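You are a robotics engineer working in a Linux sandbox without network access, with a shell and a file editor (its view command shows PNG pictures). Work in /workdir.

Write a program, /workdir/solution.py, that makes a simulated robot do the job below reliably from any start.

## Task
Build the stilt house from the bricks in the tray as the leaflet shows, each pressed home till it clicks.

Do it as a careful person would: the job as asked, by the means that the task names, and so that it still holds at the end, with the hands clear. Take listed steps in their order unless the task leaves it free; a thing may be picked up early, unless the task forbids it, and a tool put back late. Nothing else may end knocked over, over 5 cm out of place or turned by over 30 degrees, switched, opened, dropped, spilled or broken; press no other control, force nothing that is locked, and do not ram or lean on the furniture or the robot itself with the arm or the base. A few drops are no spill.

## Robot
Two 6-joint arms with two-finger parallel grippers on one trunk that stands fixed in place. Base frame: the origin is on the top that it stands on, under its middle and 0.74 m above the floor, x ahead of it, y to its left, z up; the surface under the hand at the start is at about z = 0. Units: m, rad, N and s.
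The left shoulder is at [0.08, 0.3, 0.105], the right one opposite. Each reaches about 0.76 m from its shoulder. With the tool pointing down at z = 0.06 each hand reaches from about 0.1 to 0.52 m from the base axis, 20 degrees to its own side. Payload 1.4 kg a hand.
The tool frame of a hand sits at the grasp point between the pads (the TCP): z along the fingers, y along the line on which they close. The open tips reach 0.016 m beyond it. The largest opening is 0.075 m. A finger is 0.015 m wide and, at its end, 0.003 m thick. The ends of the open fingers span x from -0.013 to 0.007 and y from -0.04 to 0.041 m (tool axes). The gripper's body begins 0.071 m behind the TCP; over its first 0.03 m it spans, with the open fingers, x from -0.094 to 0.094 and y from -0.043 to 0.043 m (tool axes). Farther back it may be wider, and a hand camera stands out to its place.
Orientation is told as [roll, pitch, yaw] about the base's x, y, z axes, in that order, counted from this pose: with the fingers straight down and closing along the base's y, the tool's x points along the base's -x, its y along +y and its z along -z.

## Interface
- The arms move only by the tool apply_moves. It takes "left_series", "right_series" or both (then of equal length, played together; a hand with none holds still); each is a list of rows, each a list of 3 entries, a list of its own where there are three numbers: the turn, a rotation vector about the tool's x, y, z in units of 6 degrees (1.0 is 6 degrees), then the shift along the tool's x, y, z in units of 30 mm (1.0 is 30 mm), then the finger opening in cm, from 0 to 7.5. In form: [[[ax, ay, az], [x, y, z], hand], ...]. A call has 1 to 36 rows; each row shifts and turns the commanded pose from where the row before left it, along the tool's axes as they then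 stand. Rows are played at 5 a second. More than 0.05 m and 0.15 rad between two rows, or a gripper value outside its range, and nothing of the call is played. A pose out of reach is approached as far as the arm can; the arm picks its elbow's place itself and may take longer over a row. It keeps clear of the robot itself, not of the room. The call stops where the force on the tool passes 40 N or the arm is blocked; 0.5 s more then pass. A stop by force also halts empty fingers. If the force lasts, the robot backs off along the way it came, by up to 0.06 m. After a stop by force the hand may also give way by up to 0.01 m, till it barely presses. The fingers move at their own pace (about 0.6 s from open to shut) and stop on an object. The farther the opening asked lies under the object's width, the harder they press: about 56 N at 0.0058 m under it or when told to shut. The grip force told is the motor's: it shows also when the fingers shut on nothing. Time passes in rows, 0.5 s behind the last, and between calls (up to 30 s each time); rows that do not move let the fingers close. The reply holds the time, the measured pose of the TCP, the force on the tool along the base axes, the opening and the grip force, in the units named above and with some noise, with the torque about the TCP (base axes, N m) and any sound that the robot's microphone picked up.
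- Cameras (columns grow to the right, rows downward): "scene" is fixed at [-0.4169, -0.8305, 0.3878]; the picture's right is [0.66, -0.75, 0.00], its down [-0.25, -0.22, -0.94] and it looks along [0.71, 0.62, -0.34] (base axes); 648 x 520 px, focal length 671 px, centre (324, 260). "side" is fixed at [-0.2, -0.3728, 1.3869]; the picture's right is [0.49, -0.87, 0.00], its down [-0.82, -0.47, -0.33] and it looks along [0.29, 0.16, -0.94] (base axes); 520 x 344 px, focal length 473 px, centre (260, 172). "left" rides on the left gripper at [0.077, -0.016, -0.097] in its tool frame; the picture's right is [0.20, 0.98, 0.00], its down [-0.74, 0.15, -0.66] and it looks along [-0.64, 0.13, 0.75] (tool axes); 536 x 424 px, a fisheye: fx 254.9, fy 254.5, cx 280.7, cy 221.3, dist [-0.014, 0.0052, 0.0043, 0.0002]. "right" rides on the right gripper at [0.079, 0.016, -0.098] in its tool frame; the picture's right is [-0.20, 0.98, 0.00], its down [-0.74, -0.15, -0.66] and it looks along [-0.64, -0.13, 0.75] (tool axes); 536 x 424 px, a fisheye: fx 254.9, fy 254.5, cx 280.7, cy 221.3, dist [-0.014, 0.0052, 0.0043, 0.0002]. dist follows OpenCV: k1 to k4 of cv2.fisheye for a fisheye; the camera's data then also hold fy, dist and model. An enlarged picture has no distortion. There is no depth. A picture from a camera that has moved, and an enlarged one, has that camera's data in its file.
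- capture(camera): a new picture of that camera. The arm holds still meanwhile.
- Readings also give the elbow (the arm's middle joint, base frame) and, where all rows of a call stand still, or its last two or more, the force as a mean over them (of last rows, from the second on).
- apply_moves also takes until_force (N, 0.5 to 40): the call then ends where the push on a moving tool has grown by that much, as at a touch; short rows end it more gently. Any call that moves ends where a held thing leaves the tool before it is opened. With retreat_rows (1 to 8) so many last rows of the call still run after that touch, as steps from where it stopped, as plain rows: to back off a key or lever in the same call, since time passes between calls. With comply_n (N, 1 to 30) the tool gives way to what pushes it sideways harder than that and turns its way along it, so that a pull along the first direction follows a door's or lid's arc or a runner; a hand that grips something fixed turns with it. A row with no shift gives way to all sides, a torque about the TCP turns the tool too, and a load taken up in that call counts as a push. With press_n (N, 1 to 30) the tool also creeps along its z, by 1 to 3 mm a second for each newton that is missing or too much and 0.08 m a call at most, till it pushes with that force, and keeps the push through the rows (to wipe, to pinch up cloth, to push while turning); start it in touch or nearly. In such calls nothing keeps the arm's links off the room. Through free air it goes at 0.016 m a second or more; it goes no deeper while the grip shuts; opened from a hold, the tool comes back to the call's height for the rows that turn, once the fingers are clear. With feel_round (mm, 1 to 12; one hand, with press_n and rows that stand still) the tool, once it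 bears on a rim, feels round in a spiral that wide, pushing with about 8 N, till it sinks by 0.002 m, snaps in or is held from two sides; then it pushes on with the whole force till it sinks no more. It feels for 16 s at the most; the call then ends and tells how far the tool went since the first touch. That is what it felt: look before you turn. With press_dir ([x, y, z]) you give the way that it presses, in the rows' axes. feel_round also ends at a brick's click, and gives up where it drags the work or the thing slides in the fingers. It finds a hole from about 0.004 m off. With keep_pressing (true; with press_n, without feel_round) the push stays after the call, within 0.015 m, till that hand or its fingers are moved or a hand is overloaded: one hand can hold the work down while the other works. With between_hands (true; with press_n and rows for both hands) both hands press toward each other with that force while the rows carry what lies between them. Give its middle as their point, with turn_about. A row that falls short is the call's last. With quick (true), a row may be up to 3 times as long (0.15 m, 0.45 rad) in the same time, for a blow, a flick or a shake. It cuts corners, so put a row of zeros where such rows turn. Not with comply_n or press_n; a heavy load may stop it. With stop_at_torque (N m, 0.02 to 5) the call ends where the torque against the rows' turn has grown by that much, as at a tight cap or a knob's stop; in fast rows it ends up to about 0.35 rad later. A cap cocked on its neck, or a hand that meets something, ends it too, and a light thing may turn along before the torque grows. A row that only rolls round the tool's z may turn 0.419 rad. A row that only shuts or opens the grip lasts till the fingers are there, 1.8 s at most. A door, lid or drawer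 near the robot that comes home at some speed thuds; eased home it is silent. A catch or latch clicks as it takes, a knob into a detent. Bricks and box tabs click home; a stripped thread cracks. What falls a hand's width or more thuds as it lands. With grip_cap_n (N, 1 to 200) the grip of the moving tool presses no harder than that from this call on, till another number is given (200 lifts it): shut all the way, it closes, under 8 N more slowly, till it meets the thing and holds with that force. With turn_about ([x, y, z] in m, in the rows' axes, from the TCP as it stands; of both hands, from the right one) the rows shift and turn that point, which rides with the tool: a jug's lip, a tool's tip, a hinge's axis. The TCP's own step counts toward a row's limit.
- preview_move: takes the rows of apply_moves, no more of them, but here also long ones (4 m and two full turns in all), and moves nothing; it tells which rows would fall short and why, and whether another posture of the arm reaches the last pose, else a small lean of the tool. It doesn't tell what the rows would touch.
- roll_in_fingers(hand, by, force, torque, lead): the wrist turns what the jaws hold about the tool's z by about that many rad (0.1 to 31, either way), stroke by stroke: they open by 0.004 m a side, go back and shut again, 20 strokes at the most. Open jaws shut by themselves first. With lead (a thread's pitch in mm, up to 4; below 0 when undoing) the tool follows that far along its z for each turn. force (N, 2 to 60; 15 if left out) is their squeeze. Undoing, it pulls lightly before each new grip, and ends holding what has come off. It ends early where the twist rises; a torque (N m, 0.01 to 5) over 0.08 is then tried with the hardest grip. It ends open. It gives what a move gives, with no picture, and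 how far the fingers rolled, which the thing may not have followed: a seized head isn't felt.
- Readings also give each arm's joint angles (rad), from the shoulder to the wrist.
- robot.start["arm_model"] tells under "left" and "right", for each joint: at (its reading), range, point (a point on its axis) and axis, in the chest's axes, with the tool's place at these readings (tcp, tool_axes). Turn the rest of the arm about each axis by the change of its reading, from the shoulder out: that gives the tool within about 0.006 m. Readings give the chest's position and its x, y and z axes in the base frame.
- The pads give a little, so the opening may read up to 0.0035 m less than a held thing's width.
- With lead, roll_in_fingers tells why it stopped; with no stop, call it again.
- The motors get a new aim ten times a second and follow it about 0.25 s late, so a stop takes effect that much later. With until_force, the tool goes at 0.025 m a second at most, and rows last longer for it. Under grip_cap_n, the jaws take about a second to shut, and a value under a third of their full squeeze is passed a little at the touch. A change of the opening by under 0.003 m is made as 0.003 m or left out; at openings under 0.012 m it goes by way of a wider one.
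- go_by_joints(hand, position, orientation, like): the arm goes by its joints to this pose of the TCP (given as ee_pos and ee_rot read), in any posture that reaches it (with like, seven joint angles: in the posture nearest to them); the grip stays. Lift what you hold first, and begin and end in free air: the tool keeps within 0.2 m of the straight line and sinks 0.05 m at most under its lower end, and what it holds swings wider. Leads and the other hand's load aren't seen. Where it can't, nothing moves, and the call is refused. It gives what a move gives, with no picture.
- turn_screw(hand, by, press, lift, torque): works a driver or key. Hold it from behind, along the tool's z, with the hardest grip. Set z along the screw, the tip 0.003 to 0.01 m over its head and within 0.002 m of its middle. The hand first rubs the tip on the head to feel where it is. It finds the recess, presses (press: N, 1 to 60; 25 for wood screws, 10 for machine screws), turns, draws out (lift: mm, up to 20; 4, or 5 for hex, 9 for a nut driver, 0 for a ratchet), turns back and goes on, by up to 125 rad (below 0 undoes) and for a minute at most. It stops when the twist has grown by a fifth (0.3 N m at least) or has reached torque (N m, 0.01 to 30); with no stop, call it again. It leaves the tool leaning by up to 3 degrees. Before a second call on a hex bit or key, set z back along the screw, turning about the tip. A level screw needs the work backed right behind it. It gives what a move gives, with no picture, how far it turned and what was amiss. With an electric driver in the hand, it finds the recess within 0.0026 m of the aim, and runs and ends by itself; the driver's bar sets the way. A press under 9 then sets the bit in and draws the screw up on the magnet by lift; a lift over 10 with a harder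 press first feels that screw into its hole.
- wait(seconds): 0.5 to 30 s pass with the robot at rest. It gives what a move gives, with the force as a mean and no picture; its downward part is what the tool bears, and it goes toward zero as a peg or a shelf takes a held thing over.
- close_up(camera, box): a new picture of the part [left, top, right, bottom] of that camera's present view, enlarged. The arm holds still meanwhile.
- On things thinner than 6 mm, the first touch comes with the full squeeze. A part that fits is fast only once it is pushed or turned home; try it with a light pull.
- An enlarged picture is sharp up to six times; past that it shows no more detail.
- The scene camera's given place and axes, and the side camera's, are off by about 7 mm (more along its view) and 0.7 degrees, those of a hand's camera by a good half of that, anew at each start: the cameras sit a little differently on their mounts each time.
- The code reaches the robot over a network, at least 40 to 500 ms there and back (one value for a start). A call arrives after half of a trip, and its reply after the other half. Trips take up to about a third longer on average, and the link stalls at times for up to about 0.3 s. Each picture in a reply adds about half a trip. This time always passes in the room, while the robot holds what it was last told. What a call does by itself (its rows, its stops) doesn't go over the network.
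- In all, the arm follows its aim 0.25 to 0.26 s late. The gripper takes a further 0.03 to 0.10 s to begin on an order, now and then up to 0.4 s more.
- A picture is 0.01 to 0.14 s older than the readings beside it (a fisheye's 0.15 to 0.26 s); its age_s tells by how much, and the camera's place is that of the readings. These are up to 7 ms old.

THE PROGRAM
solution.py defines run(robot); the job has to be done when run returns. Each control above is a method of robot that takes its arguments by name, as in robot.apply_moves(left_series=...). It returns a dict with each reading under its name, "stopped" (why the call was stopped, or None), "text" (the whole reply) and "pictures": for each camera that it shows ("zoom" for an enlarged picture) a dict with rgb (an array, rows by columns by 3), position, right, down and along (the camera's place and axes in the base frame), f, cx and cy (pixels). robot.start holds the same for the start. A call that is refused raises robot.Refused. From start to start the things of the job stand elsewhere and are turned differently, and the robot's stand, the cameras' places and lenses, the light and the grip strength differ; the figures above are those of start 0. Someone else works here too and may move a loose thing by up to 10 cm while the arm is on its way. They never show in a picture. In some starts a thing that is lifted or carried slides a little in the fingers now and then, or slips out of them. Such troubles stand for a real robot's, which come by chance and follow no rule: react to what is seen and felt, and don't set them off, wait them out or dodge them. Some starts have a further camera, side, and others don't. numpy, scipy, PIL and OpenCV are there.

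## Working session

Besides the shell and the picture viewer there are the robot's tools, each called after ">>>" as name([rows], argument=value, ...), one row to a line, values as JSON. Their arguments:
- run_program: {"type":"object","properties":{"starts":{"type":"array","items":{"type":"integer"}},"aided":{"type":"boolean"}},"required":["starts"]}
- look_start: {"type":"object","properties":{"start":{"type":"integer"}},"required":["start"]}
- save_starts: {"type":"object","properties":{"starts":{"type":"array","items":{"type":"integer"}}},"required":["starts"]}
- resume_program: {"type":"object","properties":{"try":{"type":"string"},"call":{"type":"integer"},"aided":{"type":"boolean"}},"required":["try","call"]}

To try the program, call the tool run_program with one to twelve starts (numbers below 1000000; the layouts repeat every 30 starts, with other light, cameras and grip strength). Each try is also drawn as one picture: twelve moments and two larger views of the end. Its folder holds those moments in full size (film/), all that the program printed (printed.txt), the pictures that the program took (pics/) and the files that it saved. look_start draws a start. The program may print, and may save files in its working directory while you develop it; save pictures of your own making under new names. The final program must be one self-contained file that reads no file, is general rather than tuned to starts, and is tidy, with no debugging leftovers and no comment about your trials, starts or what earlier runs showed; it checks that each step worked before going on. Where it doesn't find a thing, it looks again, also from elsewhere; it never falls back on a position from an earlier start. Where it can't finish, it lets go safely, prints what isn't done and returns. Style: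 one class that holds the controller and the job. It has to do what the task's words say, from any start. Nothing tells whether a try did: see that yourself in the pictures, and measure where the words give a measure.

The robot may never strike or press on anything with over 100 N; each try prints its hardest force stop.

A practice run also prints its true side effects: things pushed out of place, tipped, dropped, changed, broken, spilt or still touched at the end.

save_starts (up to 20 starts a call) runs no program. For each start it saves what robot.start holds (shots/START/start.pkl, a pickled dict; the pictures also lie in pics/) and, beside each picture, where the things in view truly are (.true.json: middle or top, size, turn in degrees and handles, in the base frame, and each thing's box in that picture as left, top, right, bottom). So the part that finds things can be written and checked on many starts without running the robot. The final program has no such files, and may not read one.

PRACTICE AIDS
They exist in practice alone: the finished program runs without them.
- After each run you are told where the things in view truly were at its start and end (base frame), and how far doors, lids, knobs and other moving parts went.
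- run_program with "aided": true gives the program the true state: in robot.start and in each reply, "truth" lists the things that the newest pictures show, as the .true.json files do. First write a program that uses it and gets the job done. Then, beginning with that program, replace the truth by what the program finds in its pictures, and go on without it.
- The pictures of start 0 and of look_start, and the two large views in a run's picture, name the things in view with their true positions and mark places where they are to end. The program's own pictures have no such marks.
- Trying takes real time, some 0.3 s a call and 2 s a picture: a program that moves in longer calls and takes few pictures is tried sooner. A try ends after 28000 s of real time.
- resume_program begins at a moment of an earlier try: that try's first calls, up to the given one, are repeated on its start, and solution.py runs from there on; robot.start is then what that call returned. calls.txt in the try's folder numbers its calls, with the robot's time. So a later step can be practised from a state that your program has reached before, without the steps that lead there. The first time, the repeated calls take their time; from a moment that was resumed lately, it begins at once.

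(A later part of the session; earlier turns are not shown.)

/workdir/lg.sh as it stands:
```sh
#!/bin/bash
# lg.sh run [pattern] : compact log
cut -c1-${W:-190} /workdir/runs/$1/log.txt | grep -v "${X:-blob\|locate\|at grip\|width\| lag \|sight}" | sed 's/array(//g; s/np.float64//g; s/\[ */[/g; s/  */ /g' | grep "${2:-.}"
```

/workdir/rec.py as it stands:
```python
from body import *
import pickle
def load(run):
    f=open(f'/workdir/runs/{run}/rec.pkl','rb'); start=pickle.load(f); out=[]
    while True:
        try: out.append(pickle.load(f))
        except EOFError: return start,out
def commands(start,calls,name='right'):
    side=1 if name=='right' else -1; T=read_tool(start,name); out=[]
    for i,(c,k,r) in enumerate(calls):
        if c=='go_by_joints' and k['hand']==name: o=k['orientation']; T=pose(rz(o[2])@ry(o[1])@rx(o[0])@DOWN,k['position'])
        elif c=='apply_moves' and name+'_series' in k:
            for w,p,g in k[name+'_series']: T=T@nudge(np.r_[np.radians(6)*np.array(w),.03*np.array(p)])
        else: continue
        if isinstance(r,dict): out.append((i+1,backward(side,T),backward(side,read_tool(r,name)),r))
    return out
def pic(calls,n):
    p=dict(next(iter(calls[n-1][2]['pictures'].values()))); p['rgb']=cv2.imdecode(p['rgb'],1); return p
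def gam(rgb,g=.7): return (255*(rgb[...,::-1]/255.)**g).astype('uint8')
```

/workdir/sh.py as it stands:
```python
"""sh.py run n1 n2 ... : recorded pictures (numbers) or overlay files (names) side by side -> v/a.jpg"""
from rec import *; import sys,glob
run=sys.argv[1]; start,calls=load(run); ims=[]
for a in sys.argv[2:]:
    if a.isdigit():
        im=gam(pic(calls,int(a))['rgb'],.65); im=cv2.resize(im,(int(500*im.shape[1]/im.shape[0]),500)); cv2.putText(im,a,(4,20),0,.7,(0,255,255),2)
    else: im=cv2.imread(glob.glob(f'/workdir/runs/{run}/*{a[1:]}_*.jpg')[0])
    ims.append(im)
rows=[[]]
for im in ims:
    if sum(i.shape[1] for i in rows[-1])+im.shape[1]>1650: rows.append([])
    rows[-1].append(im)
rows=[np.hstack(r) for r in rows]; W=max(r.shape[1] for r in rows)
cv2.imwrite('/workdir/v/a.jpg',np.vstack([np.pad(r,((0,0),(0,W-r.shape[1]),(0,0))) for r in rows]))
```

>>> run_program(starts=[106,107,108,109,110,111,112,113,115,116,117,118])

```text
start 106: the program ran to its end; ended at 2228 s after 1518 calls; force stops 0; side effects: none; picture: runs/019_start106/film.png
truly, at the start (base frame, m): green base plate middle [0.326, -0.242, 0.009], turned 14.0 degrees; brown two-by-two brick middle [0.311, -0.552, 0.016], turned -11.0 degrees; brown two-by-two brick middle [0.429, -0.543, 0.016], turned -12.0 degrees; brown two-by-two brick middle [0.434, 0.197, 0.012], turned 171.0 degrees; brown two-by-two brick middle [0.264, -0.57, 0.016], turned 90.0 degrees; beige three-by-six building plate middle [0.367, -0.492, 0.009], turned 92.0 degrees; beige three-by-six building plate middle [0.412, 0.067, 0.009], turned -123.0 degrees; white one-by-four window frame middle [0.237, 0.013, 0.025], turned -150.0 degrees; white one-by-four window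 frame middle [0.295, -0.446, 0.025], turned -89.0 degrees; yellow one-by-four window frame middle [0.301, 0.081, 0.025], turned 16.0 degrees; yellow one-by-four window frame middle [0.294, -0.01, 0.025], turned -88.0 degrees; red three-by-four sloped brick middle [0.421, -0.368, 0.016], turned -114.0 degrees; red three-by-four sloped brick middle [0.407, -0.068, 0.016], turned 161.0 degrees; black two-by-four building plate middle [0.24, -0.507, 0.009], turned 88.0 degrees; grey two-by-two sloped brick middle [0.239, -0.368, 0.016], turned 91.0 degrees; blue two-by-two brick middle [0.358, 0.19, 0.012], turned 16.0 degrees
truly, at the end (base frame, m): green base plate middle [0.343, -0.248, 0.009], turned 13.0 degrees; brown two-by-two brick middle [0.323, -0.302, 0.022], turned -77.0 degrees; brown two-by-two brick middle [0.371, -0.225, 0.022], turned 103.0 degrees; brown two-by-two brick middle [0.308, -0.24, 0.022], turned -77.0 degrees; brown two-by-two brick middle [0.385, -0.288, 0.022], turned 103.0 degrees; beige three-by-six building plate middle [0.37, -0.258, 0.035], turned 103.0 degrees; beige three-by-six building plate middle [0.323, -0.269, 0.035], turned 103.0 degrees; white one-by-four window frame middle [0.356, -0.303, 0.057], turned -167.0 degrees; white one-by-four window frame middle [0.345, -0.256, 0.057], turned 13.0 degrees; yellow one-by-four window frame middle [0.311, -0.288, 0.058], turned -77.0 degrees; yellow one-by-four window frame middle [0.389, -0.27, 0.057], turned 103.0 degrees; red three-by-four sloped brick middle [0.327, -0.285, 0.086], turned -167.0 degrees; red three-by-four sloped brick middle [0.374, -0.274, 0.086], turned 13.0 degrees; black two-by-four building plate middle [0.351, -0.279, 0.099], turned 103.0 degrees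; grey two-by-two sloped brick middle [0.332, -0.201, 0.022], turned 103.0 degrees; blue two-by-two brick middle [0.285, -0.212, 0.022], turned 13.0 degrees
The house is built.

start 107: the program ran to its end; ended at 1518 s after 1270 calls; force stops 0; side effects: none; picture: runs/019_start107/film.png
truly, at the start (base frame, m): green base plate middle [0.338, -0.188, 0.009], turned 33.0 degrees; brown two-by-two brick middle [0.412, -0.576, 0.012], turned 104.0 degrees; brown two-by-two brick middle [0.239, -0.379, 0.016], turned -92.0 degrees; brown two-by-two brick middle [0.302, 0.0, 0.016], turned 88.0 degrees; brown two-by-two brick middle [0.284, -0.319, 0.016], turned 175.0 degrees; beige three-by-six building plate middle [0.395, -0.465, 0.009], turned 135.0 degrees; beige three-by-six building plate middle [0.394, 0.082, 0.009], turned -77.0 degrees; white one-by-four window frame middle [0.226, 0.047, 0.025], turned 76.0 degrees; white one-by-four window frame middle [0.295, -0.396, 0.025], turned -89.0 degrees; yellow one-by-four window frame middle [0.294, 0.078, 0.025], turned -91.0 degrees; yellow one-by-four window frame middle [0.287, 0.248, 0.021], turned 108.0 degrees; red three-by-four sloped brick middle [0.368, -0.337, 0.016], turned -177.0 degrees; red three-by-four sloped brick middle [0.401, -0.02, 0.016], turned -12.0 degrees; black two-by-four building plate middle [0.149, -0.441, 0.005], turned 77.0 degrees; grey two-by-two sloped brick middle [0.435, -0.357, 0.016], turned 155.0 degrees; blue two-by-two brick middle [0.369, 0.243, 0.012], turned -1.0 degrees
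truly, at the end (base frame, m): green base plate middle [0.331, -0.197, 0.009], turned 32.0 degrees; brown two-by-two brick middle [0.295, -0.201, 0.022], turned 122.0 degrees; brown two-by-two brick middle [0.383, -0.221, 0.022], turned -58.0 degrees; brown two-by-two brick middle [0.349, -0.167, 0.022], turned 122.0 degrees; brown two-by-two brick middle [0.329, -0.255, 0.022], turned -58.0 degrees; beige three-by-six building plate middle [0.36, -0.198, 0.035], turned 122.0 degrees; beige three-by-six building plate middle [0.319, -0.224, 0.035], turned 122.0 degrees; white one-by-four window frame middle [0.361, -0.245, 0.057], turned 32.0 degrees; white one-by-four window frame middle [0.335, -0.204, 0.057], turned 32.0 degrees; yellow one-by-four window frame middle [0.382, -0.203, 0.057], turned 122.0 degrees; yellow one-by-four window frame middle [0.256, -0.366, 0.012], turned -35.0 degrees; red three-by-four sloped brick middle [0.368, -0.337, 0.016], turned -177.0 degrees; red three-by-four sloped brick middle [0.401, -0.02, 0.016], turned -12.0 degrees; black two-by-four building plate middle [0.116, -0.497, 0.005], turned 1.0 degrees; grey two-by-two sloped brick middle [0.435, -0.357, 0.016], turned 155.0 degrees; blue two-by-two brick middle [0.369, 0.243, 0.012], turned -1.0 degrees
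Not built in: yellow, red, red, black, grey, blue

start 108: the program ran to its end; ended at 1180 s after 711 calls; force stops 0; side effects: none; picture: runs/019_start108/film.png
truly, at the start (base frame, m): green base plate middle [0.329, -0.165, 0.009], turned 54.0 degrees; brown two-by-two brick middle [0.351, -0.589, 0.012], turned -140.0 degrees; brown two-by-two brick middle [0.291, -0.399, 0.016], turned 142.0 degrees; brown two-by-two brick middle [0.302, 0.0, 0.016], turned 88.0 degrees; brown two-by-two brick middle [0.435, -0.445, 0.016], turned -139.0 degrees; beige three-by-six building plate middle [0.367, -0.442, 0.009], turned 92.0 degrees; beige three-by-six building plate middle [0.37, 0.121, 0.009], turned -89.0 degrees; white one-by-four window frame middle [0.117, 0.087, 0.021], turned -29.0 degrees; white one-by-four window frame middle [0.339, -0.341, 0.025], turned -152.0 degrees; yellow one-by-four window frame middle [0.29, 0.149, 0.025], turned 45.0 degrees; yellow one-by-four window frame middle [0.276, 0.24, 0.021], turned -104.0 degrees; red three-by-four sloped brick middle [0.422, -0.311, 0.016], turned -12.0 degrees; red three-by-four sloped brick middle [0.401, -0.01, 0.016], turned 145.0 degrees; black two-by-four building plate middle [0.133, -0.471, 0.005], turned -89.0 degrees; grey two-by-two sloped brick middle [0.306, -0.486, 0.016], turned 90.0 degrees; blue two-by-two brick middle [0.435, 0.089, 0.016], turned 44.0 degrees
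truly, at the end (base frame, m): green base plate middle [0.328, -0.164, 0.009], turned 54.0 degrees; brown two-by-two brick middle [0.348, -0.218, 0.022], turned -36.0 degrees; brown two-by-two brick middle [0.385, -0.166, 0.022], turned -125.0 degrees; brown two-by-two brick middle [0.296, -0.181, 0.022], turned -35.0 degrees; beige three-by-six building plate middle [0.355, -0.154, 0.035], turned 144.0 degrees; beige three-by-six building plate middle [0.327, -0.193, 0.035], turned -36.0 degrees; white one-by-four window frame middle [0.334, -0.169, 0.057], turned -126.0 degrees; white one-by-four window frame middle [0.373, -0.197, 0.057], turned -126.0 degrees; yellow one-by-four window frame middle [0.331, -0.216, 0.057], turned -35.0 degrees; yellow one-by-four window frame middle [0.377, -0.15, 0.057], turned -36.0 degrees; red three-by-four sloped brick middle [0.368, -0.164, 0.086], turned 54.0 degrees; red three-by-four sloped brick middle [0.41, 0.002, 0.036], turned 121.0 degrees; black two-by-four building plate middle [0.133, -0.471, 0.005], turned -89.0 degrees; grey two-by-two sloped brick middle [0.306, -0.486, 0.016], turned 90.0 degrees; blue two-by-two brick middle [0.435, 0.089, 0.016], turned 44.0 degrees; brick tray middle [0.332, -0.17, 0.006], turned -90.0 degrees
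Not built in: red, black, grey, blue

start 109: the program ran to its end; ended at 1996 s after 1201 calls; force stops 0; side effects: none; picture: runs/019_start109/film.png
truly, at the start (base frame, m): green base plate middle [0.272, -0.288, 0.009], turned 20.0 degrees; brown two-by-two brick middle [0.255, -0.546, 0.016], turned 92.0 degrees; brown two-by-two brick middle [0.199, -0.413, 0.016], turned 142.0 degrees; brown two-by-two brick middle [0.245, -0.025, 0.016], turned -70.0 degrees; brown two-by-two brick middle [0.299, -0.417, 0.016], turned -106.0 degrees; beige three-by-six building plate middle [0.319, -0.516, 0.009], turned 92.0 degrees; beige three-by-six building plate middle [0.363, 0.049, 0.009], turned -80.0 degrees; white one-by-four window frame middle [0.089, 0.057, 0.021], turned -126.0 degrees; white one-by-four window frame middle [0.247, -0.469, 0.025], turned -90.0 degrees; yellow one-by-four window frame middle [0.305, 0.173, 0.008], turned 133.0 degrees; yellow one-by-four window frame middle [0.217, 0.041, 0.025], turned -51.0 degrees; red three-by-four sloped brick middle [0.387, -0.562, 0.016], turned -179.0 degrees; red three-by-four sloped brick middle [0.322, -0.062, 0.016], turned 3.0 degrees; black two-by-four building plate middle [0.192, -0.531, 0.009], turned 88.0 degrees; grey two-by-two sloped brick middle [0.393, -0.456, 0.016], turned -98.0 degrees; blue two-by-two brick middle [0.285, 0.04, 0.016], turned -65.0 degrees
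truly, at the end (base frame, m): green base plate middle [0.226, -0.447, 0.066], turned -40.0 degrees; brown two-by-two brick middle [0.231, -0.472, 0.095], turned 140.0 degrees; brown two-by-two brick middle [0.272, -0.423, 0.095], turned 140.0 degrees; brown two-by-two brick middle [0.22, -0.463, 0.032], turned 140.0 degrees; brown two-by-two brick middle [0.261, -0.414, 0.032], turned 50.0 degrees; beige three-by-six building plate middle [0.26, -0.455, 0.084], turned -130.0 degrees; beige three-by-six building plate middle [0.251, -0.448, 0.037], turned -130.0 degrees; white one-by-four window frame middle [0.267, -0.471, 0.056], turned -40.0 degrees; white one-by-four window frame middle [0.298, -0.435, 0.056], turned -40.0 degrees; yellow one-by-four window frame middle [0.276, -0.447, 0.017], turned 50.0 degrees; yellow one-by-four window frame middle [0.289, -0.459, 0.095], turned -130.0 degrees; red three-by-four sloped brick middle [0.3, -0.468, 0.026], turned 140.0 degrees; red three-by-four sloped brick middle [0.308, -0.475, 0.073], turned -40.0 degrees; black two-by-four building plate middle [0.313, -0.479, 0.047], turned -130.0 degrees; grey two-by-two sloped brick middle [0.304, -0.495, 0.016], turned 145.0 degrees; blue two-by-two brick middle [0.287, 0.039, 0.016], turned -65.0 degrees
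Not built in: grey, blue

start 110: the program ran to its end; ended at 1297 s after 797 calls; force stops 0; side effects: none; picture: runs/019_start110/film.png
truly, at the start (base frame, m): green base plate middle [0.378, -0.19, 0.009], turned 90.0 degrees; brown two-by-two brick middle [0.332, -0.45, 0.016], turned -39.0 degrees; brown two-by-two brick middle [0.24, -0.335, 0.016], turned -57.0 degrees; brown two-by-two brick middle [0.303, 0.02, 0.016], turned 113.0 degrees; brown two-by-two brick middle [0.314, -0.288, 0.016], turned 92.0 degrees; beige three-by-six building plate middle [0.419, -0.449, 0.009], turned 177.0 degrees; beige three-by-six building plate middle [0.386, 0.155, 0.009], turned -89.0 degrees; white one-by-four window frame middle [0.104, 0.126, 0.021], turned 41.0 degrees; white one-by-four window frame middle [0.308, -0.362, 0.025], turned -89.0 degrees; yellow one-by-four window frame middle [0.306, 0.135, 0.025], turned -132.0 degrees; yellow one-by-four window frame middle [0.246, 0.172, 0.025], turned 87.0 degrees; red three-by-four sloped brick middle [0.382, -0.303, 0.016], turned -178.0 degrees; red three-by-four sloped brick middle [0.417, 0.043, 0.016], turned 76.0 degrees; black two-by-four building plate middle [0.253, -0.423, 0.009], turned 88.0 degrees; grey two-by-two sloped brick middle [0.393, -0.381, 0.016], turned -97.0 degrees; blue two-by-two brick middle [0.319, 0.259, 0.012], turned -10.0 degrees
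truly, at the end (base frame, m): green base plate middle [0.377, -0.19, 0.009], turned 90.0 degrees; brown two-by-two brick middle [0.409, -0.142, 0.022], turned 0.0 degrees; brown two-by-two brick middle [0.345, -0.206, 0.022], turned -90.0 degrees; brown two-by-two brick middle [0.409, -0.206, 0.022], turned 90.0 degrees; brown two-by-two brick middle [0.345, -0.142, 0.022], turned 90.0 degrees; beige three-by-six building plate middle [0.353, -0.174, 0.035], turned -90.0 degrees; beige three-by-six building plate middle [0.401, -0.174, 0.035], turned -90.0 degrees; white one-by-four window frame middle [0.377, -0.134, 0.057], turned 0.0 degrees; white one-by-four window frame middle [0.377, -0.182, 0.057], turned 0.0 degrees; yellow one-by-four window frame middle [0.303, 0.154, 0.012], turned 90.0 degrees; yellow one-by-four window frame middle [0.337, -0.158, 0.058], turned 90.0 degrees; red three-by-four sloped brick middle [0.382, -0.303, 0.016], turned -178.0 degrees; red three-by-four sloped brick middle [0.417, 0.043, 0.016], turned 76.0 degrees; black two-by-four building plate middle [0.253, -0.423, 0.009], turned 88.0 degrees; grey two-by-two sloped brick middle [0.393, -0.381, 0.016], turned -97.0 degrees; blue two-by-two brick middle [0.435, 0.175, 0.016], turned 118.0 degrees
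Not built in: yellow, red, red, black, grey, blue

start 111: the program ran to its end; ended at 2540 s after 1829 calls; force stops 0; side effects: none; picture: runs/019_start111/film.png
truly, at the start (base frame, m): green base plate middle [0.3, -0.22, 0.009], turned 179.0 degrees; brown two-by-two brick middle [0.439, -0.442, 0.016], turned -80.0 degrees; brown two-by-two brick middle [0.276, -0.475, 0.016], turned 4.0 degrees; brown two-by-two brick middle [0.308, -0.115, 0.016], turned -149.0 degrees; brown two-by-two brick middle [0.438, -0.538, 0.016], turned 33.0 degrees; beige three-by-six building plate middle [0.367, -0.542, 0.009], turned 92.0 degrees; beige three-by-six building plate middle [0.414, 0.039, 0.009], turned 70.0 degrees; white one-by-four window frame middle [0.096, -0.026, 0.021], turned 54.0 degrees; white one-by-four window frame middle [0.402, -0.619, 0.025], turned -165.0 degrees; yellow one-by-four window frame middle [0.32, 0.133, 0.021], turned -21.0 degrees; yellow one-by-four window frame middle [0.291, 0.05, 0.025], turned 53.0 degrees; red three-by-four sloped brick middle [0.348, -0.427, 0.016], turned 23.0 degrees; red three-by-four sloped brick middle [0.393, -0.066, 0.016], turned -133.0 degrees; black two-by-four building plate middle [0.136, -0.598, 0.005], turned 133.0 degrees; grey two-by-two sloped brick middle [0.239, -0.418, 0.016], turned 91.0 degrees; blue two-by-two brick middle [0.295, -0.05, 0.016], turned 120.0 degrees
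truly, at the end (base frame, m): green base plate middle [0.31, -0.19, 0.009], turned 177.0 degrees; brown two-by-two brick middle [0.341, -0.208, 0.022], turned -3.0 degrees; brown two-by-two brick middle [0.344, -0.144, 0.022], turned 88.0 degrees; brown two-by-two brick middle [0.28, -0.141, 0.022], turned 178.0 degrees; brown two-by-two brick middle [0.277, -0.205, 0.022], turned 88.0 degrees; beige three-by-six building plate middle [0.286, -0.173, 0.035], turned -93.0 degrees; beige three-by-six building plate middle [0.334, -0.175, 0.035], turned 88.0 degrees; white one-by-four window frame middle [0.312, -0.134, 0.057], turned -3.0 degrees; white one-by-four window frame middle [0.31, -0.182, 0.057], turned 177.0 degrees; yellow one-by-four window frame middle [0.351, -0.16, 0.057], turned -93.0 degrees; yellow one-by-four window frame middle [0.271, -0.157, 0.057], turned 88.0 degrees; red three-by-four sloped brick middle [0.335, -0.159, 0.086], turned -2.0 degrees; red three-by-four sloped brick middle [0.287, -0.157, 0.086], turned 178.0 degrees; black two-by-four building plate middle [0.311, -0.158, 0.099], turned -92.0 degrees; grey two-by-two sloped brick middle [0.277, -0.325, 0.016], turned -122.0 degrees; blue two-by-two brick middle [0.299, -0.045, 0.016], turned 120.0 degrees
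Not built in: grey, blue

start 112: the program ran to its end; ended at 1132 s after 748 calls; force stops 0; side effects: none; picture: runs/019_start112/film.png
truly, at the start (base frame, m): green base plate middle [0.282, -0.195, 0.009], turned 171.0 degrees; brown two-by-two brick middle [0.396, -0.57, 0.012], turned -178.0 degrees; brown two-by-two brick middle [0.305, -0.573, 0.012], turned -156.0 degrees; brown two-by-two brick middle [0.302, 0.0, 0.016], turned 88.0 degrees; brown two-by-two brick middle [0.3, -0.322, 0.016], turned 92.0 degrees; beige three-by-six building plate middle [0.367, -0.442, 0.009], turned 92.0 degrees; beige three-by-six building plate middle [0.37, 0.121, 0.009], turned -89.0 degrees; white one-by-four window frame middle [0.233, 0.046, 0.025], turned -88.0 degrees; white one-by-four window frame middle [0.437, -0.339, 0.025], turned 106.0 degrees; yellow one-by-four window frame middle [0.303, 0.083, 0.025], turned 45.0 degrees; yellow one-by-four window frame middle [0.376, 0.241, 0.021], turned -159.0 degrees; red three-by-four sloped brick middle [0.368, -0.337, 0.016], turned -177.0 degrees; red three-by-four sloped brick middle [0.417, 0.013, 0.016], turned 68.0 degrees; black two-by-four building plate middle [0.24, -0.492, 0.009], turned 155.0 degrees; grey two-by-two sloped brick middle [0.239, -0.318, 0.016], turned 91.0 degrees; blue two-by-two brick middle [0.302, 0.157, 0.016], turned -94.0 degrees
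truly, at the end (base frame, m): green base plate middle [0.281, -0.194, 0.009], turned 171.0 degrees; brown two-by-two brick middle [0.311, -0.215, 0.022], turned -99.0 degrees; brown two-by-two brick middle [0.321, -0.152, 0.022], turned -99.0 degrees; brown two-by-two brick middle [0.247, -0.205, 0.022], turned -9.0 degrees; brown two-by-two brick middle [0.258, -0.142, 0.022], turned 81.0 degrees; beige three-by-six building plate middle [0.261, -0.175, 0.035], turned -99.0 degrees; beige three-by-six building plate middle [0.381, -0.443, 0.009], turned -13.0 degrees; white one-by-four window frame middle [0.233, 0.046, 0.025], turned -88.0 degrees; white one-by-four window frame middle [0.437, -0.339, 0.025], turned 106.0 degrees; yellow one-by-four window frame middle [0.303, 0.083, 0.025], turned 45.0 degrees; yellow one-by-four window frame middle [0.376, 0.241, 0.021], turned -159.0 degrees; red three-by-four sloped brick middle [0.368, -0.337, 0.016], turned -177.0 degrees; red three-by-four sloped brick middle [0.417, 0.013, 0.016], turned 68.0 degrees; black two-by-four building plate middle [0.24, -0.492, 0.009], turned 155.0 degrees; grey two-by-two sloped brick middle [0.239, -0.318, 0.016], turned 91.0 degrees; blue two-by-two brick middle [0.302, 0.157, 0.016], turned -94.0 degrees
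Not built in: beige, white, white, yellow, yellow, red, red, black, grey, blue

start 113: the program ran to its end; ended at 814 s after 626 calls; force stops 0; side effects: none; picture: runs/019_start113/film.png
truly, at the start (base frame, m): green base plate middle [0.323, -0.125, 0.009], turned 85.0 degrees; brown two-by-two brick middle [0.392, -0.432, 0.016], turned 90.0 degrees; brown two-by-two brick middle [0.189, -0.329, 0.016], turned -92.0 degrees; brown two-by-two brick middle [0.262, 0.076, 0.016], turned 85.0 degrees; brown two-by-two brick middle [0.25, -0.272, 0.016], turned 92.0 degrees; beige three-by-six building plate middle [0.317, -0.392, 0.009], turned 92.0 degrees; beige three-by-six building plate middle [0.32, 0.171, 0.009], turned -89.0 degrees; white one-by-four window frame middle [0.195, 0.165, 0.025], turned -121.0 degrees; white one-by-four window frame middle [0.378, -0.304, 0.025], turned -114.0 degrees; yellow one-by-four window frame middle [0.392, 0.06, 0.025], turned -106.0 degrees; yellow one-by-four window frame middle [0.371, 0.288, 0.021], turned -60.0 degrees; red three-by-four sloped brick middle [0.318, -0.287, 0.016], turned -177.0 degrees; red three-by-four sloped brick middle [0.318, 0.062, 0.016], turned 3.0 degrees; black two-by-four building plate middle [0.186, -0.418, 0.009], turned 54.0 degrees; grey two-by-two sloped brick middle [0.183, -0.278, 0.016], turned 25.0 degrees; blue two-by-two brick middle [0.388, 0.146, 0.016], turned -62.0 degrees
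truly, at the end (base frame, m): green base plate middle [0.324, -0.126, 0.009], turned 85.0 degrees; brown two-by-two brick middle [0.369, -0.163, 0.022], turned 175.0 degrees; brown two-by-two brick middle [0.305, -0.157, 0.022], turned -5.0 degrees; brown two-by-two brick middle [0.311, -0.093, 0.022], turned 175.0 degrees; brown two-by-two brick middle [0.374, -0.099, 0.022], turned 175.0 degrees; beige three-by-six building plate middle [0.342, -0.104, 0.035], turned 175.0 degrees; beige three-by-six building plate middle [0.337, -0.152, 0.035], turned 175.0 degrees; white one-by-four window frame middle [0.179, 0.17, 0.012], turned -91.0 degrees; white one-by-four window frame middle [0.379, -0.131, 0.057], turned -95.0 degrees; yellow one-by-four window frame middle [0.392, 0.06, 0.025], turned -106.0 degrees; yellow one-by-four window frame middle [0.371, 0.288, 0.021], turned -60.0 degrees; red three-by-four sloped brick middle [0.318, -0.287, 0.016], turned -177.0 degrees; red three-by-four sloped brick middle [0.318, 0.062, 0.016], turned 3.0 degrees; black two-by-four building plate middle [0.186, -0.418, 0.009], turned 53.0 degrees; grey two-by-two sloped brick middle [0.183, -0.278, 0.016], turned 24.0 degrees; blue two-by-two brick middle [0.388, 0.146, 0.016], turned -62.0 degrees
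Not built in: white, yellow, yellow, red, red, black, grey, blue

start 115: the program ran to its end; ended at 1766 s after 1365 calls; force stops 0; side effects: none; picture: runs/019_start115/film.png
truly, at the start (base frame, m): green base plate middle [0.281, -0.337, 0.009], turned -102.0 degrees; brown two-by-two brick middle [0.253, -0.623, 0.016], turned 92.0 degrees; brown two-by-two brick middle [0.189, -0.529, 0.016], turned -92.0 degrees; brown two-by-two brick middle [0.378, -0.179, 0.016], turned -81.0 degrees; brown two-by-two brick middle [0.384, -0.585, 0.016], turned 67.0 degrees; beige three-by-six building plate middle [0.317, -0.592, 0.009], turned 92.0 degrees; beige three-by-six building plate middle [0.324, -0.072, 0.009], turned 177.0 degrees; white one-by-four window frame middle [-0.012, -0.114, 0.021], turned 168.0 degrees; white one-by-four window frame middle [0.338, -0.736, 0.021], turned 179.0 degrees; yellow one-by-four window frame middle [0.223, -0.109, 0.025], turned -158.0 degrees; yellow one-by-four window frame middle [0.181, -0.012, 0.025], turned 87.0 degrees; red three-by-four sloped brick middle [0.326, -0.465, 0.016], turned -85.0 degrees; red three-by-four sloped brick middle [0.272, -0.175, 0.016], turned -78.0 degrees; black two-by-four building plate middle [0.052, -0.614, 0.005], turned -69.0 degrees; grey two-by-two sloped brick middle [0.382, -0.66, 0.016], turned -29.0 degrees; blue two-by-two brick middle [0.283, 0.078, 0.012], turned -86.0 degrees
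truly, at the end (base frame, m): green base plate middle [0.286, -0.332, 0.009], turned -101.0 degrees; brown two-by-two brick middle [0.264, -0.278, 0.022], turned 169.0 degrees; brown two-by-two brick middle [0.251, -0.341, 0.022], turned -11.0 degrees; brown two-by-two brick middle [0.327, -0.291, 0.022], turned -11.0 degrees; brown two-by-two brick middle [0.314, -0.354, 0.022], turned 79.0 degrees; beige three-by-six building plate middle [0.313, -0.321, 0.035], turned -101.0 degrees; beige three-by-six building plate middle [0.265, -0.311, 0.035], turned -101.0 degrees; white one-by-four window frame middle [-0.012, -0.114, 0.021], turned 168.0 degrees; white one-by-four window frame middle [0.36, -0.173, 0.025], turned 169.0 degrees; yellow one-by-four window frame middle [0.225, -0.109, 0.025], turned -158.0 degrees; yellow one-by-four window frame middle [0.183, -0.012, 0.025], turned 87.0 degrees; red three-by-four sloped brick middle [0.328, -0.465, 0.016], turned -85.0 degrees; red three-by-four sloped brick middle [0.274, -0.175, 0.016], turned -78.0 degrees; black two-by-four building plate middle [0.052, -0.614, 0.005], turned -69.0 degrees; grey two-by-two sloped brick middle [0.384, -0.66, 0.016], turned -29.0 degrees; blue two-by-two brick middle [0.283, 0.078, 0.012], turned -86.0 degrees
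Not built in: white, white, yellow, yellow, red, red, black, grey, blue

start 116: the program ran to its end; ended at 804 s after 554 calls; force stops 1, the hardest at 40 N; side effects: house is still touched; picture: runs/019_start116/film.png
truly, at the start (base frame, m): green base plate middle [0.342, -0.214, 0.009], turned -112.0 degrees; brown two-by-two brick middle [0.428, -0.513, 0.016], turned 155.0 degrees; brown two-by-two brick middle [0.239, -0.429, 0.016], turned -92.0 degrees; brown two-by-two brick middle [0.431, -0.068, 0.016], turned -22.0 degrees; brown two-by-two brick middle [0.278, -0.505, 0.016], turned -62.0 degrees; beige three-by-six building plate middle [0.367, -0.492, 0.009], turned 92.0 degrees; beige three-by-six building plate middle [0.332, 0.107, 0.009], turned 3.0 degrees; white one-by-four window frame middle [0.108, 0.025, 0.021], turned 117.0 degrees; white one-by-four window frame middle [0.345, -0.621, 0.021], turned 148.0 degrees; yellow one-by-four window frame middle [0.294, 0.028, 0.025], turned -91.0 degrees; yellow one-by-four window frame middle [0.311, 0.187, 0.021], turned -135.0 degrees; red three-by-four sloped brick middle [0.368, -0.387, 0.016], turned -177.0 degrees; red three-by-four sloped brick middle [0.356, -0.043, 0.016], turned 165.0 degrees; black two-by-four building plate middle [0.224, -0.547, 0.009], turned 91.0 degrees; grey two-by-two sloped brick middle [0.311, -0.41, 0.016], turned 180.0 degrees; blue two-by-two brick middle [0.437, 0.071, 0.016], turned 152.0 degrees
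truly, at the end (base frame, m): green base plate middle [0.341, -0.214, 0.009], turned -112.0 degrees; brown two-by-two brick middle [0.306, -0.217, 0.022], turned 158.0 degrees; brown two-by-two brick middle [0.389, -0.182, 0.022], turned -112.0 degrees; brown two-by-two brick middle [0.365, -0.241, 0.022], turned -22.0 degrees; brown two-by-two brick middle [0.33, -0.158, 0.022], turned 68.0 degrees; beige three-by-six building plate middle [0.325, -0.19, 0.035], turned -112.0 degrees; beige three-by-six building plate middle [0.188, -0.464, 0.132], turned -54.0 degrees; white one-by-four window frame middle [0.108, 0.025, 0.021], turned 117.0 degrees; white one-by-four window frame middle [0.345, -0.621, 0.021], turned 148.0 degrees; yellow one-by-four window frame middle [0.294, 0.028, 0.025], turned -91.0 degrees; yellow one-by-four window frame middle [0.311, 0.187, 0.021], turned -135.0 degrees; red three-by-four sloped brick middle [0.368, -0.387, 0.016], turned -177.0 degrees; red three-by-four sloped brick middle [0.356, -0.043, 0.016], turned 165.0 degrees; black two-by-four building plate middle [0.224, -0.547, 0.009], turned 91.0 degrees; grey two-by-two sloped brick middle [0.311, -0.41, 0.016], turned -180.0 degrees; blue two-by-two brick middle [0.437, 0.071, 0.016], turned 152.0 degrees
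Not built in: beige, white, white, yellow, yellow, red, red, black, grey, blue

start 117: the program ran to its end; ended at 592 s after 434 calls; force stops 0; side effects: none; picture: runs/019_start117/film.png
truly, at the start (base frame, m): green base plate middle [0.351, -0.097, 0.009], turned -25.0 degrees; brown two-by-two brick middle [0.303, -0.373, 0.016], turned 92.0 degrees; brown two-by-two brick middle [0.292, -0.317, 0.016], turned -121.0 degrees; brown two-by-two brick middle [0.345, 0.265, 0.016], turned -149.0 degrees; brown two-by-two brick middle [0.3, -0.222, 0.016], turned 92.0 degrees; beige three-by-six building plate middle [0.367, -0.342, 0.009], turned 92.0 degrees; beige three-by-six building plate middle [0.433, 0.102, 0.009], turned 90.0 degrees; white one-by-four window frame middle [0.065, 0.137, 0.021], turned 83.0 degrees; white one-by-four window frame middle [0.438, -0.275, 0.025], turned -69.0 degrees; yellow one-by-four window frame middle [0.366, 0.333, 0.021], turned 91.0 degrees; yellow one-by-four window frame middle [0.271, 0.34, 0.021], turned 71.0 degrees; red three-by-four sloped brick middle [0.368, -0.237, 0.016], turned -177.0 degrees; red three-by-four sloped brick middle [0.352, 0.168, 0.016], turned 7.0 degrees; black two-by-four building plate middle [0.24, -0.357, 0.009], turned 88.0 degrees; grey two-by-two sloped brick middle [0.239, -0.218, 0.016], turned 91.0 degrees; blue two-by-two brick middle [0.282, 0.244, 0.016], turned 11.0 degrees
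truly, at the end (base frame, m): green base plate middle [0.35, -0.097, 0.009], turned -25.0 degrees; brown two-by-two brick middle [0.38, -0.146, 0.022], turned 155.0 degrees; brown two-by-two brick middle [0.349, -0.061, 0.022], turned -25.0 degrees; brown two-by-two brick middle [0.322, -0.119, 0.022], turned -115.0 degrees; brown two-by-two brick middle [0.407, -0.088, 0.022], turned 155.0 degrees; beige three-by-six building plate middle [0.375, -0.082, 0.035], turned 155.0 degrees; beige three-by-six building plate middle [0.433, 0.102, 0.009], turned 90.0 degrees; white one-by-four window frame middle [0.065, 0.137, 0.021], turned 83.0 degrees; white one-by-four window frame middle [0.438, -0.275, 0.025], turned -69.0 degrees; yellow one-by-four window frame middle [0.366, 0.333, 0.021], turned 91.0 degrees; yellow one-by-four window frame middle [0.271, 0.34, 0.021], turned 71.0 degrees; red three-by-four sloped brick middle [0.368, -0.237, 0.016], turned -177.0 degrees; red three-by-four sloped brick middle [0.276, 0.162, 0.016], turned -30.0 degrees; black two-by-four building plate middle [0.24, -0.357, 0.009], turned 88.0 degrees; grey two-by-two sloped brick middle [0.239, -0.218, 0.016], turned 91.0 degrees; blue two-by-two brick middle [0.282, 0.244, 0.016], turned 11.0 degrees
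Not built in: beige, white, white, yellow, yellow, red, red, black, grey, blue

start 118: the program ran to its end; ended at 903 s after 604 calls; force stops 0; side effects: none; picture: runs/019_start118/film.png
truly, at the start (base frame, m): green base plate middle [0.364, -0.194, 0.009], turned 127.0 degrees; brown two-by-two brick middle [0.293, -0.339, 0.016], turned -99.0 degrees; brown two-by-two brick middle [0.181, -0.439, 0.012], turned 90.0 degrees; brown two-by-two brick middle [0.281, 0.232, 0.012], turned -120.0 degrees; brown two-by-two brick middle [0.427, -0.368, 0.016], turned -7.0 degrees; beige three-by-six building plate middle [0.398, -0.457, 0.009], turned -16.0 degrees; beige three-by-six building plate middle [0.397, 0.122, 0.009], turned 170.0 degrees; white one-by-four window frame middle [0.091, 0.059, 0.021], turned -175.0 degrees; white one-by-four window frame middle [0.271, -0.517, 0.025], turned -11.0 degrees; yellow one-by-four window frame middle [0.296, 0.017, 0.025], turned 36.0 degrees; yellow one-by-four window frame middle [0.408, 0.24, 0.021], turned -19.0 degrees; red three-by-four sloped brick middle [0.368, -0.337, 0.016], turned -177.0 degrees; red three-by-four sloped brick middle [0.368, 0.012, 0.016], turned 3.0 degrees; black two-by-four building plate middle [0.24, -0.457, 0.009], turned 88.0 degrees; grey two-by-two sloped brick middle [0.239, -0.318, 0.016], turned 91.0 degrees; blue two-by-two brick middle [0.261, 0.12, 0.016], turned -159.0 degrees
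truly, at the end (base frame, m): green base plate middle [0.358, -0.199, 0.009], turned 129.0 degrees; brown two-by-two brick middle [0.413, -0.216, 0.022], turned -141.0 degrees; brown two-by-two brick middle [0.373, -0.166, 0.022], turned 129.0 degrees; brown two-by-two brick middle [0.323, -0.206, 0.022], turned -141.0 degrees; brown two-by-two brick middle [0.363, -0.256, 0.022], turned 39.0 degrees; beige three-by-six building plate middle [0.386, -0.196, 0.035], turned -51.0 degrees; beige three-by-six building plate middle [0.349, -0.226, 0.035], turned -51.0 degrees; white one-by-four window frame middle [0.264, -0.135, 0.012], turned 153.0 degrees; white one-by-four window frame middle [0.393, -0.242, 0.057], turned 39.0 degrees; yellow one-by-four window frame middle [0.296, 0.017, 0.025], turned 36.0 degrees; yellow one-by-four window frame middle [0.408, 0.24, 0.021], turned -19.0 degrees; red three-by-four sloped brick middle [0.368, -0.337, 0.016], turned -177.0 degrees; red three-by-four sloped brick middle [0.368, 0.012, 0.016], turned 3.0 degrees; black two-by-four building plate middle [0.24, -0.457, 0.009], turned 88.0 degrees; grey two-by-two sloped brick middle [0.239, -0.318, 0.016], turned 91.0 degrees; blue two-by-two brick middle [0.261, 0.12, 0.016], turned -159.0 degrees
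Not built in: white, yellow, yellow, red, red, black, grey, blue
```

```bash
cd /workdir; for s in 106 107 108 109 110 111 112 113 115 116 117 118; do echo "== $s"; grep -h "TROUBLE\|wedged" runs/019_start$s/log.txt | awk '{n=$1; $1=$2=$3=$4=""; k=substr($0,1,70); if(!(k in c)){o[++m]=k; f[k]=n}; c[k]++} END{for(i=1;i<=m;i++) print f[o[i]], "x" c[o[i]], o[i]}' | sed 's/ None//g; s/  */ /g'; done
```

```text
== 106
215 x4 the brown part doesn't go in
917 x1 the yellow part isn't between the fingers
928 x1 the yellow part has gone
1241 x3 the grey part doesn't go in
== 107
290 x2 the brown part doesn't go in
784 x1 the beige part isn't where it was
1104 x1 the yellow part isn't between the fingers
1115 x2 the yellow part isn't where it was
1139 x1 the yellow part can't be seen in the fingers
== 108
426 x1 the yellow part isn't between the fingers
600 x1 the red part isn't between the fingers
== 109
432 x1 the white part can't be taken that way
901 x4 the grey part doesn't go in
1152 x1 the grey part has gone
1158 x8 the house can't be found
== 110
333 x1 the white part has gone
488 x4 the yellow part isn't between the fingers
643 x1 the yellow part can't be taken that way
== 111
122 x1 the brown part has gone
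828 x14 the grey part doesn't go in
== 112
301 x1 the beige part can't be taken that way
391 x4 the beige part doesn't go in
497 x3 the beige part isn't between the fingers
711 x5 the house can't be found
== 113
479 x2 the white part isn't between the fingers
558 x1 the white part has gone
592 x8 the right arm was stopped
== 115
161 x1 the brown part has gone
465 x12 the white part doesn't go in
== 116
315 x1 the house isn't where it was
411 x1 the right arm was stopped stopped in row 1 (right hand): the force
467 x1 the yellow part has gone
== 117
== 118
391 x1 the beige part isn't between the fingers
492 x1 the white part can't be seen in the fingers
```

```bash
cd /workdir && cat > ms.sh <<'E'
#!/bin/bash
# ms.sh run a b : compact measure/push log
X="blob\|sight\|push 0 " W=400 ./lg.sh $1 | awk -v a=$2 -v b=$3 '$1>=a && $1<=b' | python3 -c "
import sys,re
for l in sys.stdin:
    w=l.split(); l=w[0]+' '+' '.join(w[3:])
    l=re.sub(r'(-?\d+\.\d)\d+',r'\1',l) if 'measure' not in l else re.sub(r'(?<![ e] 0)(?<=[\[ ])(-?\d+\.\d)\d',r'\1',l)
    l=l.replace('measure','m').replace('None ','')
    if ' m ' in l and '${H:-0}'=='0': l=l.split(' house')[0]
    print(l[:150])"
E
chmod +x ms.sh; ./ms.sh 019_start106 116 215 | head -48
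```

```text
118 parts [('blue', 364, 188, 0.6, 1), ('yellow', 306, 78, 0.4, 1), ('brown', 440, 194, 0.5, 1), ('beige', 416, 65, 0.5, 1), ('red', 414, -68, 0.5, 1)
118 STEP 1
118 PLAN brown ('brown', 'right', 'direct', [273.0, -571.1]), (1.7), 'lean 0')
121 locate 0.5 [-0.0 -0.3 -4.2 -1.3 0.5 1.3 ]
123 locate 0.4 [-0.5 -0.1 -3.8 0.0 -0.7 -0.1]
125 at grip [-3.1 -0.8 -4.6 0.5 0.1 0.5]
126 width 31.0 of 31.6 56.2
129 m 0.4 0.6 off [8.8 -1.1 0.9 -5.8 -6.3 44.7] slid [-9.4 -1.8 -0.7 0.1]
132 m 0.4 0.6 off [-1.9 1.4 -5.1 -2. 0.7 9.2 ] slid [-10.0 -1.4 -0.7 -0.2]
135 m 0.3 0.6 off [-1.3 40.2 2.7 -2.9 -1.2 5.5] slid [35.6 0.1 -0.3 -2.2]
138 m 0.4 0.6 off [3.2 -28.1 -0.3 -0.2 -0.6 3.4] slid [17.2 -0.4 -0.5 -1.3]
139 push 6 [-3.4, -0.5, 8.9] [0.0, -0.0, -0.0] tilt [-5.4 -11.2 1.1 0.5 -0.4 -0.2 ]
140 m 0.4 0.6 off [5.3 -11.1 -2.4 0.5 -0.6 0.1] slid [-11.5 -1.1 -0.6 -0.6]
141 push 12 [-2.6, -0.1, 16.3] [-0.0, -0.0, 0.0] tilt [-3.3 -4.4 1.2 0.3 -0.1 0.3]
142 m 0.4 0.6 off [2.9 -3.9 -1.6 0.5 -0.6 -0.0] slid [-12.0 -1.1 -0.5 -0.7 ]
143 push 18 [-1.2, -0.9, 22.7] [-0.2, 0.0, -0.0] tilt [-0.3 -2.5 -0.7 0.1 0.0 1.3 ]
144 m 0.4 0.6 off [0.6 -2.7 -1.2 0.7 -0.6 -0.3] slid [-13.4 -1.2 -0.6 -0.5]
145 push 24 [-0.6, 0.1, 28.3] [-0.3, 0.1, -0.0] tilt [-0.1 4.1 1.3 1.3 0.1 3.0]
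146 m 0.4 0.6 off [-1.3 1.5 0.3 0.7 -0.6 -0.5] slid [-8.6 -1.3 -0.6 -0.5 ]
147 push 29 [0.2, 1.5, 31.8] [-0.3, -0.0, 0.0] tilt [0.1 13.8 1.5 2.8 -0.0 5.8]
148 m 0.4 0.6 off [0.5 8.2 0.0 0.6 -0.6 -0.7] slid [-9.5 -1.3 -0.6 -0.4]
149 push 33 click [-2.1, -0.3, 34.8] [0.1, -0.5, -0.0] tilt [-1.6 15.9 -2.4 2.3 0.7 6.9]
153 inspect 0.5 0.5 [-0.2 -2.4 1.9 0.2 -0.0 -0.2] house [-0.7 1.0 0.4 0.7]
153 SET brown ['click'] -0.0
153 STEP 2
153 PLAN brown ('brown', 'right', 'direct', [320.5 , -553.5]), (1.7), 'lean 0')
156 locate 0.5 [0.0 0.4 -5.7 -3.3 0.0 1.3]
158 locate 0.6 [-0.0 0.0 -0.3 0.3 -0.7 -0.1]
160 at grip [-1.0 -4.0 1.4 0.1 -1.1 -0.4]
161 width 30.7 of 31.6 57.1
164 m 0.4 0.5 off [-8.3 -0. -4.6 11.4 -7.2 49.8] slid [-9.1 3.3 -0.1 -2.0]
167 m 0.4 0.5 off [-5.2 1.0 13.8 -0.9 -1.8 7.7] slid [-21.0 3.3 -0.1 -2.0]
170 m 0.4 0.4 off [0.6 -5.7 -2.3 3.5 -0.0 5.6] slid [25.8 4.5 -0.0 -3.2]
173 m 0.4 0.4 off [1.0 -4.4 -3.9 0.5 -1.5 5.3] slid [26.4 4.4 -0.0 -3.1]
176 m 0.4 0.4 off [-4.7 -5.0 -2.3 1.1 -0.1 4.2] slid [12.6 4.2 -0.0 -3.0]
179 m 0.4 0.4 off [1.8 -3.0 16.9 0.8 -2.0 5.5 ] slid [24.6 4.4 -0.0 -3.2]
182 m 0.4 0.4 off [-1.9 -7.8 2.6 2.0 -0.3 5.1] slid [27.6 4.1 -0.1 -2.8]
185 m 0.4 0.4 off [-2.3 -10.4 -2.2 2.5 -0.7 5.4] slid [23.8 4.3 -0.0 -3.0]
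188 m 0.4 0.4 off [-3.3 -14.5 2.8 3.4 0.2 5.2] slid [26.2 4.1 -0.1 -2.8]
191 m 0.4 0.4 off [-4.9 -18.9 2.0 3.7 -0.8 4.3 ] slid [-14.3 3.2 -0.2 -1.8]
194 m 0.4 0.4 off [-4.1 -13.9 -4.7 4.3 -0.7 4.3] slid [-18.4 3.2 -0.2 -1.9]
197 m 0.4 0.4 off [-2.4 -14.1 -4.2 3.3 -0.6 5.1] slid [24.0 4.0 -0.1 -2.7]
200 m 0.4 0.4 off [-5.7 -14.2 3.2 3.9 -0.5 4.3] slid [-17.0 3.3 -0.2 -2.0]
203 m 0.4 0.4 off [-5.1 -13.4 -1.4 3.7 -0.7 4.1] slid [-17.3 3.2 -0.2 -1.7]
206 m 0.4 0.4 off [-2.8 -14.4 -2.9 3.8 -0.5 5.1] slid [15.4 4.1 -0.1 -2.8]
209 m 0.4 0.4 off [-3.9 -15.9 2.7 2.9 -0.7 5.0] slid [21.1 4.0 -0.1 -2.6]
212 m 0.4 0.4 off [-3.9 -18.7 -1.6 4.9 -1.8 4.3] slid [-20.8 3.3 -0.1 -1.9]
215 m 0.4 0.4 off [-4.0 -16.3 1.0 3.3 -0.4 4.3] slid [-18.9 3.3 -0.2 -1.9]
```

```bash
cd /workdir && cat > q4.py <<'E'
from rec import *; import sys
np.set_printoptions(precision=0,suppress=True,linewidth=200)
start,calls=load(sys.argv[1])
for n,cmd,q,r in commands(start,calls):
    if int(sys.argv[2])<=n<=int(sys.argv[3]): print(n,len(calls[n-1][1].get('right_series',[])),'cmd-q',(cmd-q)*1e3,'q',q*1e3,(np.array(r['right_ee_pos'])*1e3).round(1).tolist(),r['right_ft_force'])
E
python3 q4.py 019_start106 165 193; H=1 ./ms.sh 019_start106 138 148 | grep " m " | sed 's/.*house/house/'; python3 sh.py 019_start106 @0140 @0185 @0191 148
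```

```text
165 3 cmd-q [  7.  14.  12. -11.  12.  14.] q [  82.  140. 1940. 1112. 1606. -164.] [304.6, -293.0, 61.9] [-0.1, -0.7, 1.6]
166 7 cmd-q [ -6.  11.  16. -10.  -7.  -5.] q [  54.  182. 1982. 1026. 1562. -218.] [310.1, -294.6, 39.4] [0.0, 0.4, 1.9]
168 3 cmd-q [  8. -19. -18.  15.  16.  13.] q [  75.  145. 1962. 1081. 1603. -161.] [305.1, -294.0, 54.9] [0.3, -0.9, -2.2]
169 7 cmd-q [ -5.  17.  22. -30. -11.  -7.] q [  48.  184. 1997. 1014. 1570. -208.] [307.8, -297.1, 35.7] [-0.7, 1.5, 7.7]
171 3 cmd-q [  8. -22. -15.  15.  13.  15.] q [  76.  154. 1956. 1078. 1606. -162.] [307.5, -294.0, 53.9] [-0.1, -0.8, -2.3]
172 7 cmd-q [-11.  20.  28. -39. -14. -15.] q [  55.  191. 1989. 1013. 1571. -200.] [310.1, -295.1, 35.6] [1.0, 1.9, 9.3]
174 3 cmd-q [  8. -18. -17.  16.  10.  10.] q [  76.  149. 1959. 1075. 1609. -158.] [307.3, -294.5, 54.4] [-0.6, -0.6, -1.7]
175 7 cmd-q [ -4.  17.  30. -43.  -9.  -9.] q [  45.  194. 1990. 1011. 1564. -211.] [310.1, -296.9, 34.4] [-0.6, 1.5, 7.2]
177 3 cmd-q [  9. -22. -15.  15.  17.  16.] q [  75.  154. 1956. 1077. 1601. -164.] [307.7, -293.7, 53.9] [-0.7, -0.3, -2.2]
178 7 cmd-q [-10.  24.  26. -44. -14. -14.] q [  52.  186. 1994. 1011. 1571. -206.] [309.2, -296.1, 35.4] [0.5, 1.9, 10.2]
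180 3 cmd-q [  6. -17. -14.  15.   9.  13.] q [  72.  147. 1958. 1076. 1609. -150.] [307.4, -295.2, 55.0] [0.1, -0.7, -2.0]
181 7 cmd-q [ -8.  25.  30. -51. -11. -10.] q [  41.  188. 1993. 1016. 1566. -201.] [308.1, -297.7, 35.5] [-0.5, 1.2, 11.6]
183 3 cmd-q [  4. -21. -11.  12.  12.  12.] q [  72.  151. 1955. 1080. 1606. -150.] [307.2, -294.5, 55.0] [-0.6, -1.3, -2.8]
184 7 cmd-q [ -8.  23.  34. -53. -11. -13.] q [  41.  191. 1990. 1020. 1567. -198.] [307.9, -297.8, 35.6] [-0.6, 1.0, 11.3]
186 3 cmd-q [  5. -19. -13.  16.  13.  13.] q [  71.  149. 1956. 1076. 1605. -150.] [307.8, -294.6, 54.8] [0.3, 0.3, -2.7]
187 7 cmd-q [ -7.  25.  36. -56. -12.  -9.] q [  39.  190. 1991. 1023. 1567. -204.] [307.1, -298.7, 35.8] [0.2, 1.7, 11.5]
189 3 cmd-q [ 12. -19.  -7.   8.  15.  18.] q [  65.  149. 1950. 1084. 1604. -155.] [307.9, -296.2, 56.5] [-1.1, -0.3, -2.4]
190 7 cmd-q [ -8.  25.  38. -61. -12.  -9.] q [  42.  191. 1991. 1028. 1568. -201.] [305.8, -298.0, 35.9] [-0.1, 1.7, 11.3]
192 3 cmd-q [  7. -21. -14.  18.  13.  18.] q [  69.  146. 1957. 1079. 1605. -154.] [307.1, -295.5, 55.5] [-1.3, -0.9, -1.8]
193 7 cmd-q [ -6.  26.  29. -51. -10. -10.] q [  38.  184. 2000. 1022. 1565. -197.] [305.0, -298.3, 35.7] [0.5, 1.4, 11.1]
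house [0.4 -0.1 -0.0 -0.1]
house [0.8 0.1 -0.0 -0.1]
house [-1.1 -0.2 -0.1 -0.2 ]
house [0.5 -0.0 -0.1 -0.2]
house [-1.5 0.8 -0.1 -1.5]
house [-0.8 1.7 0.3 -2.8]
```

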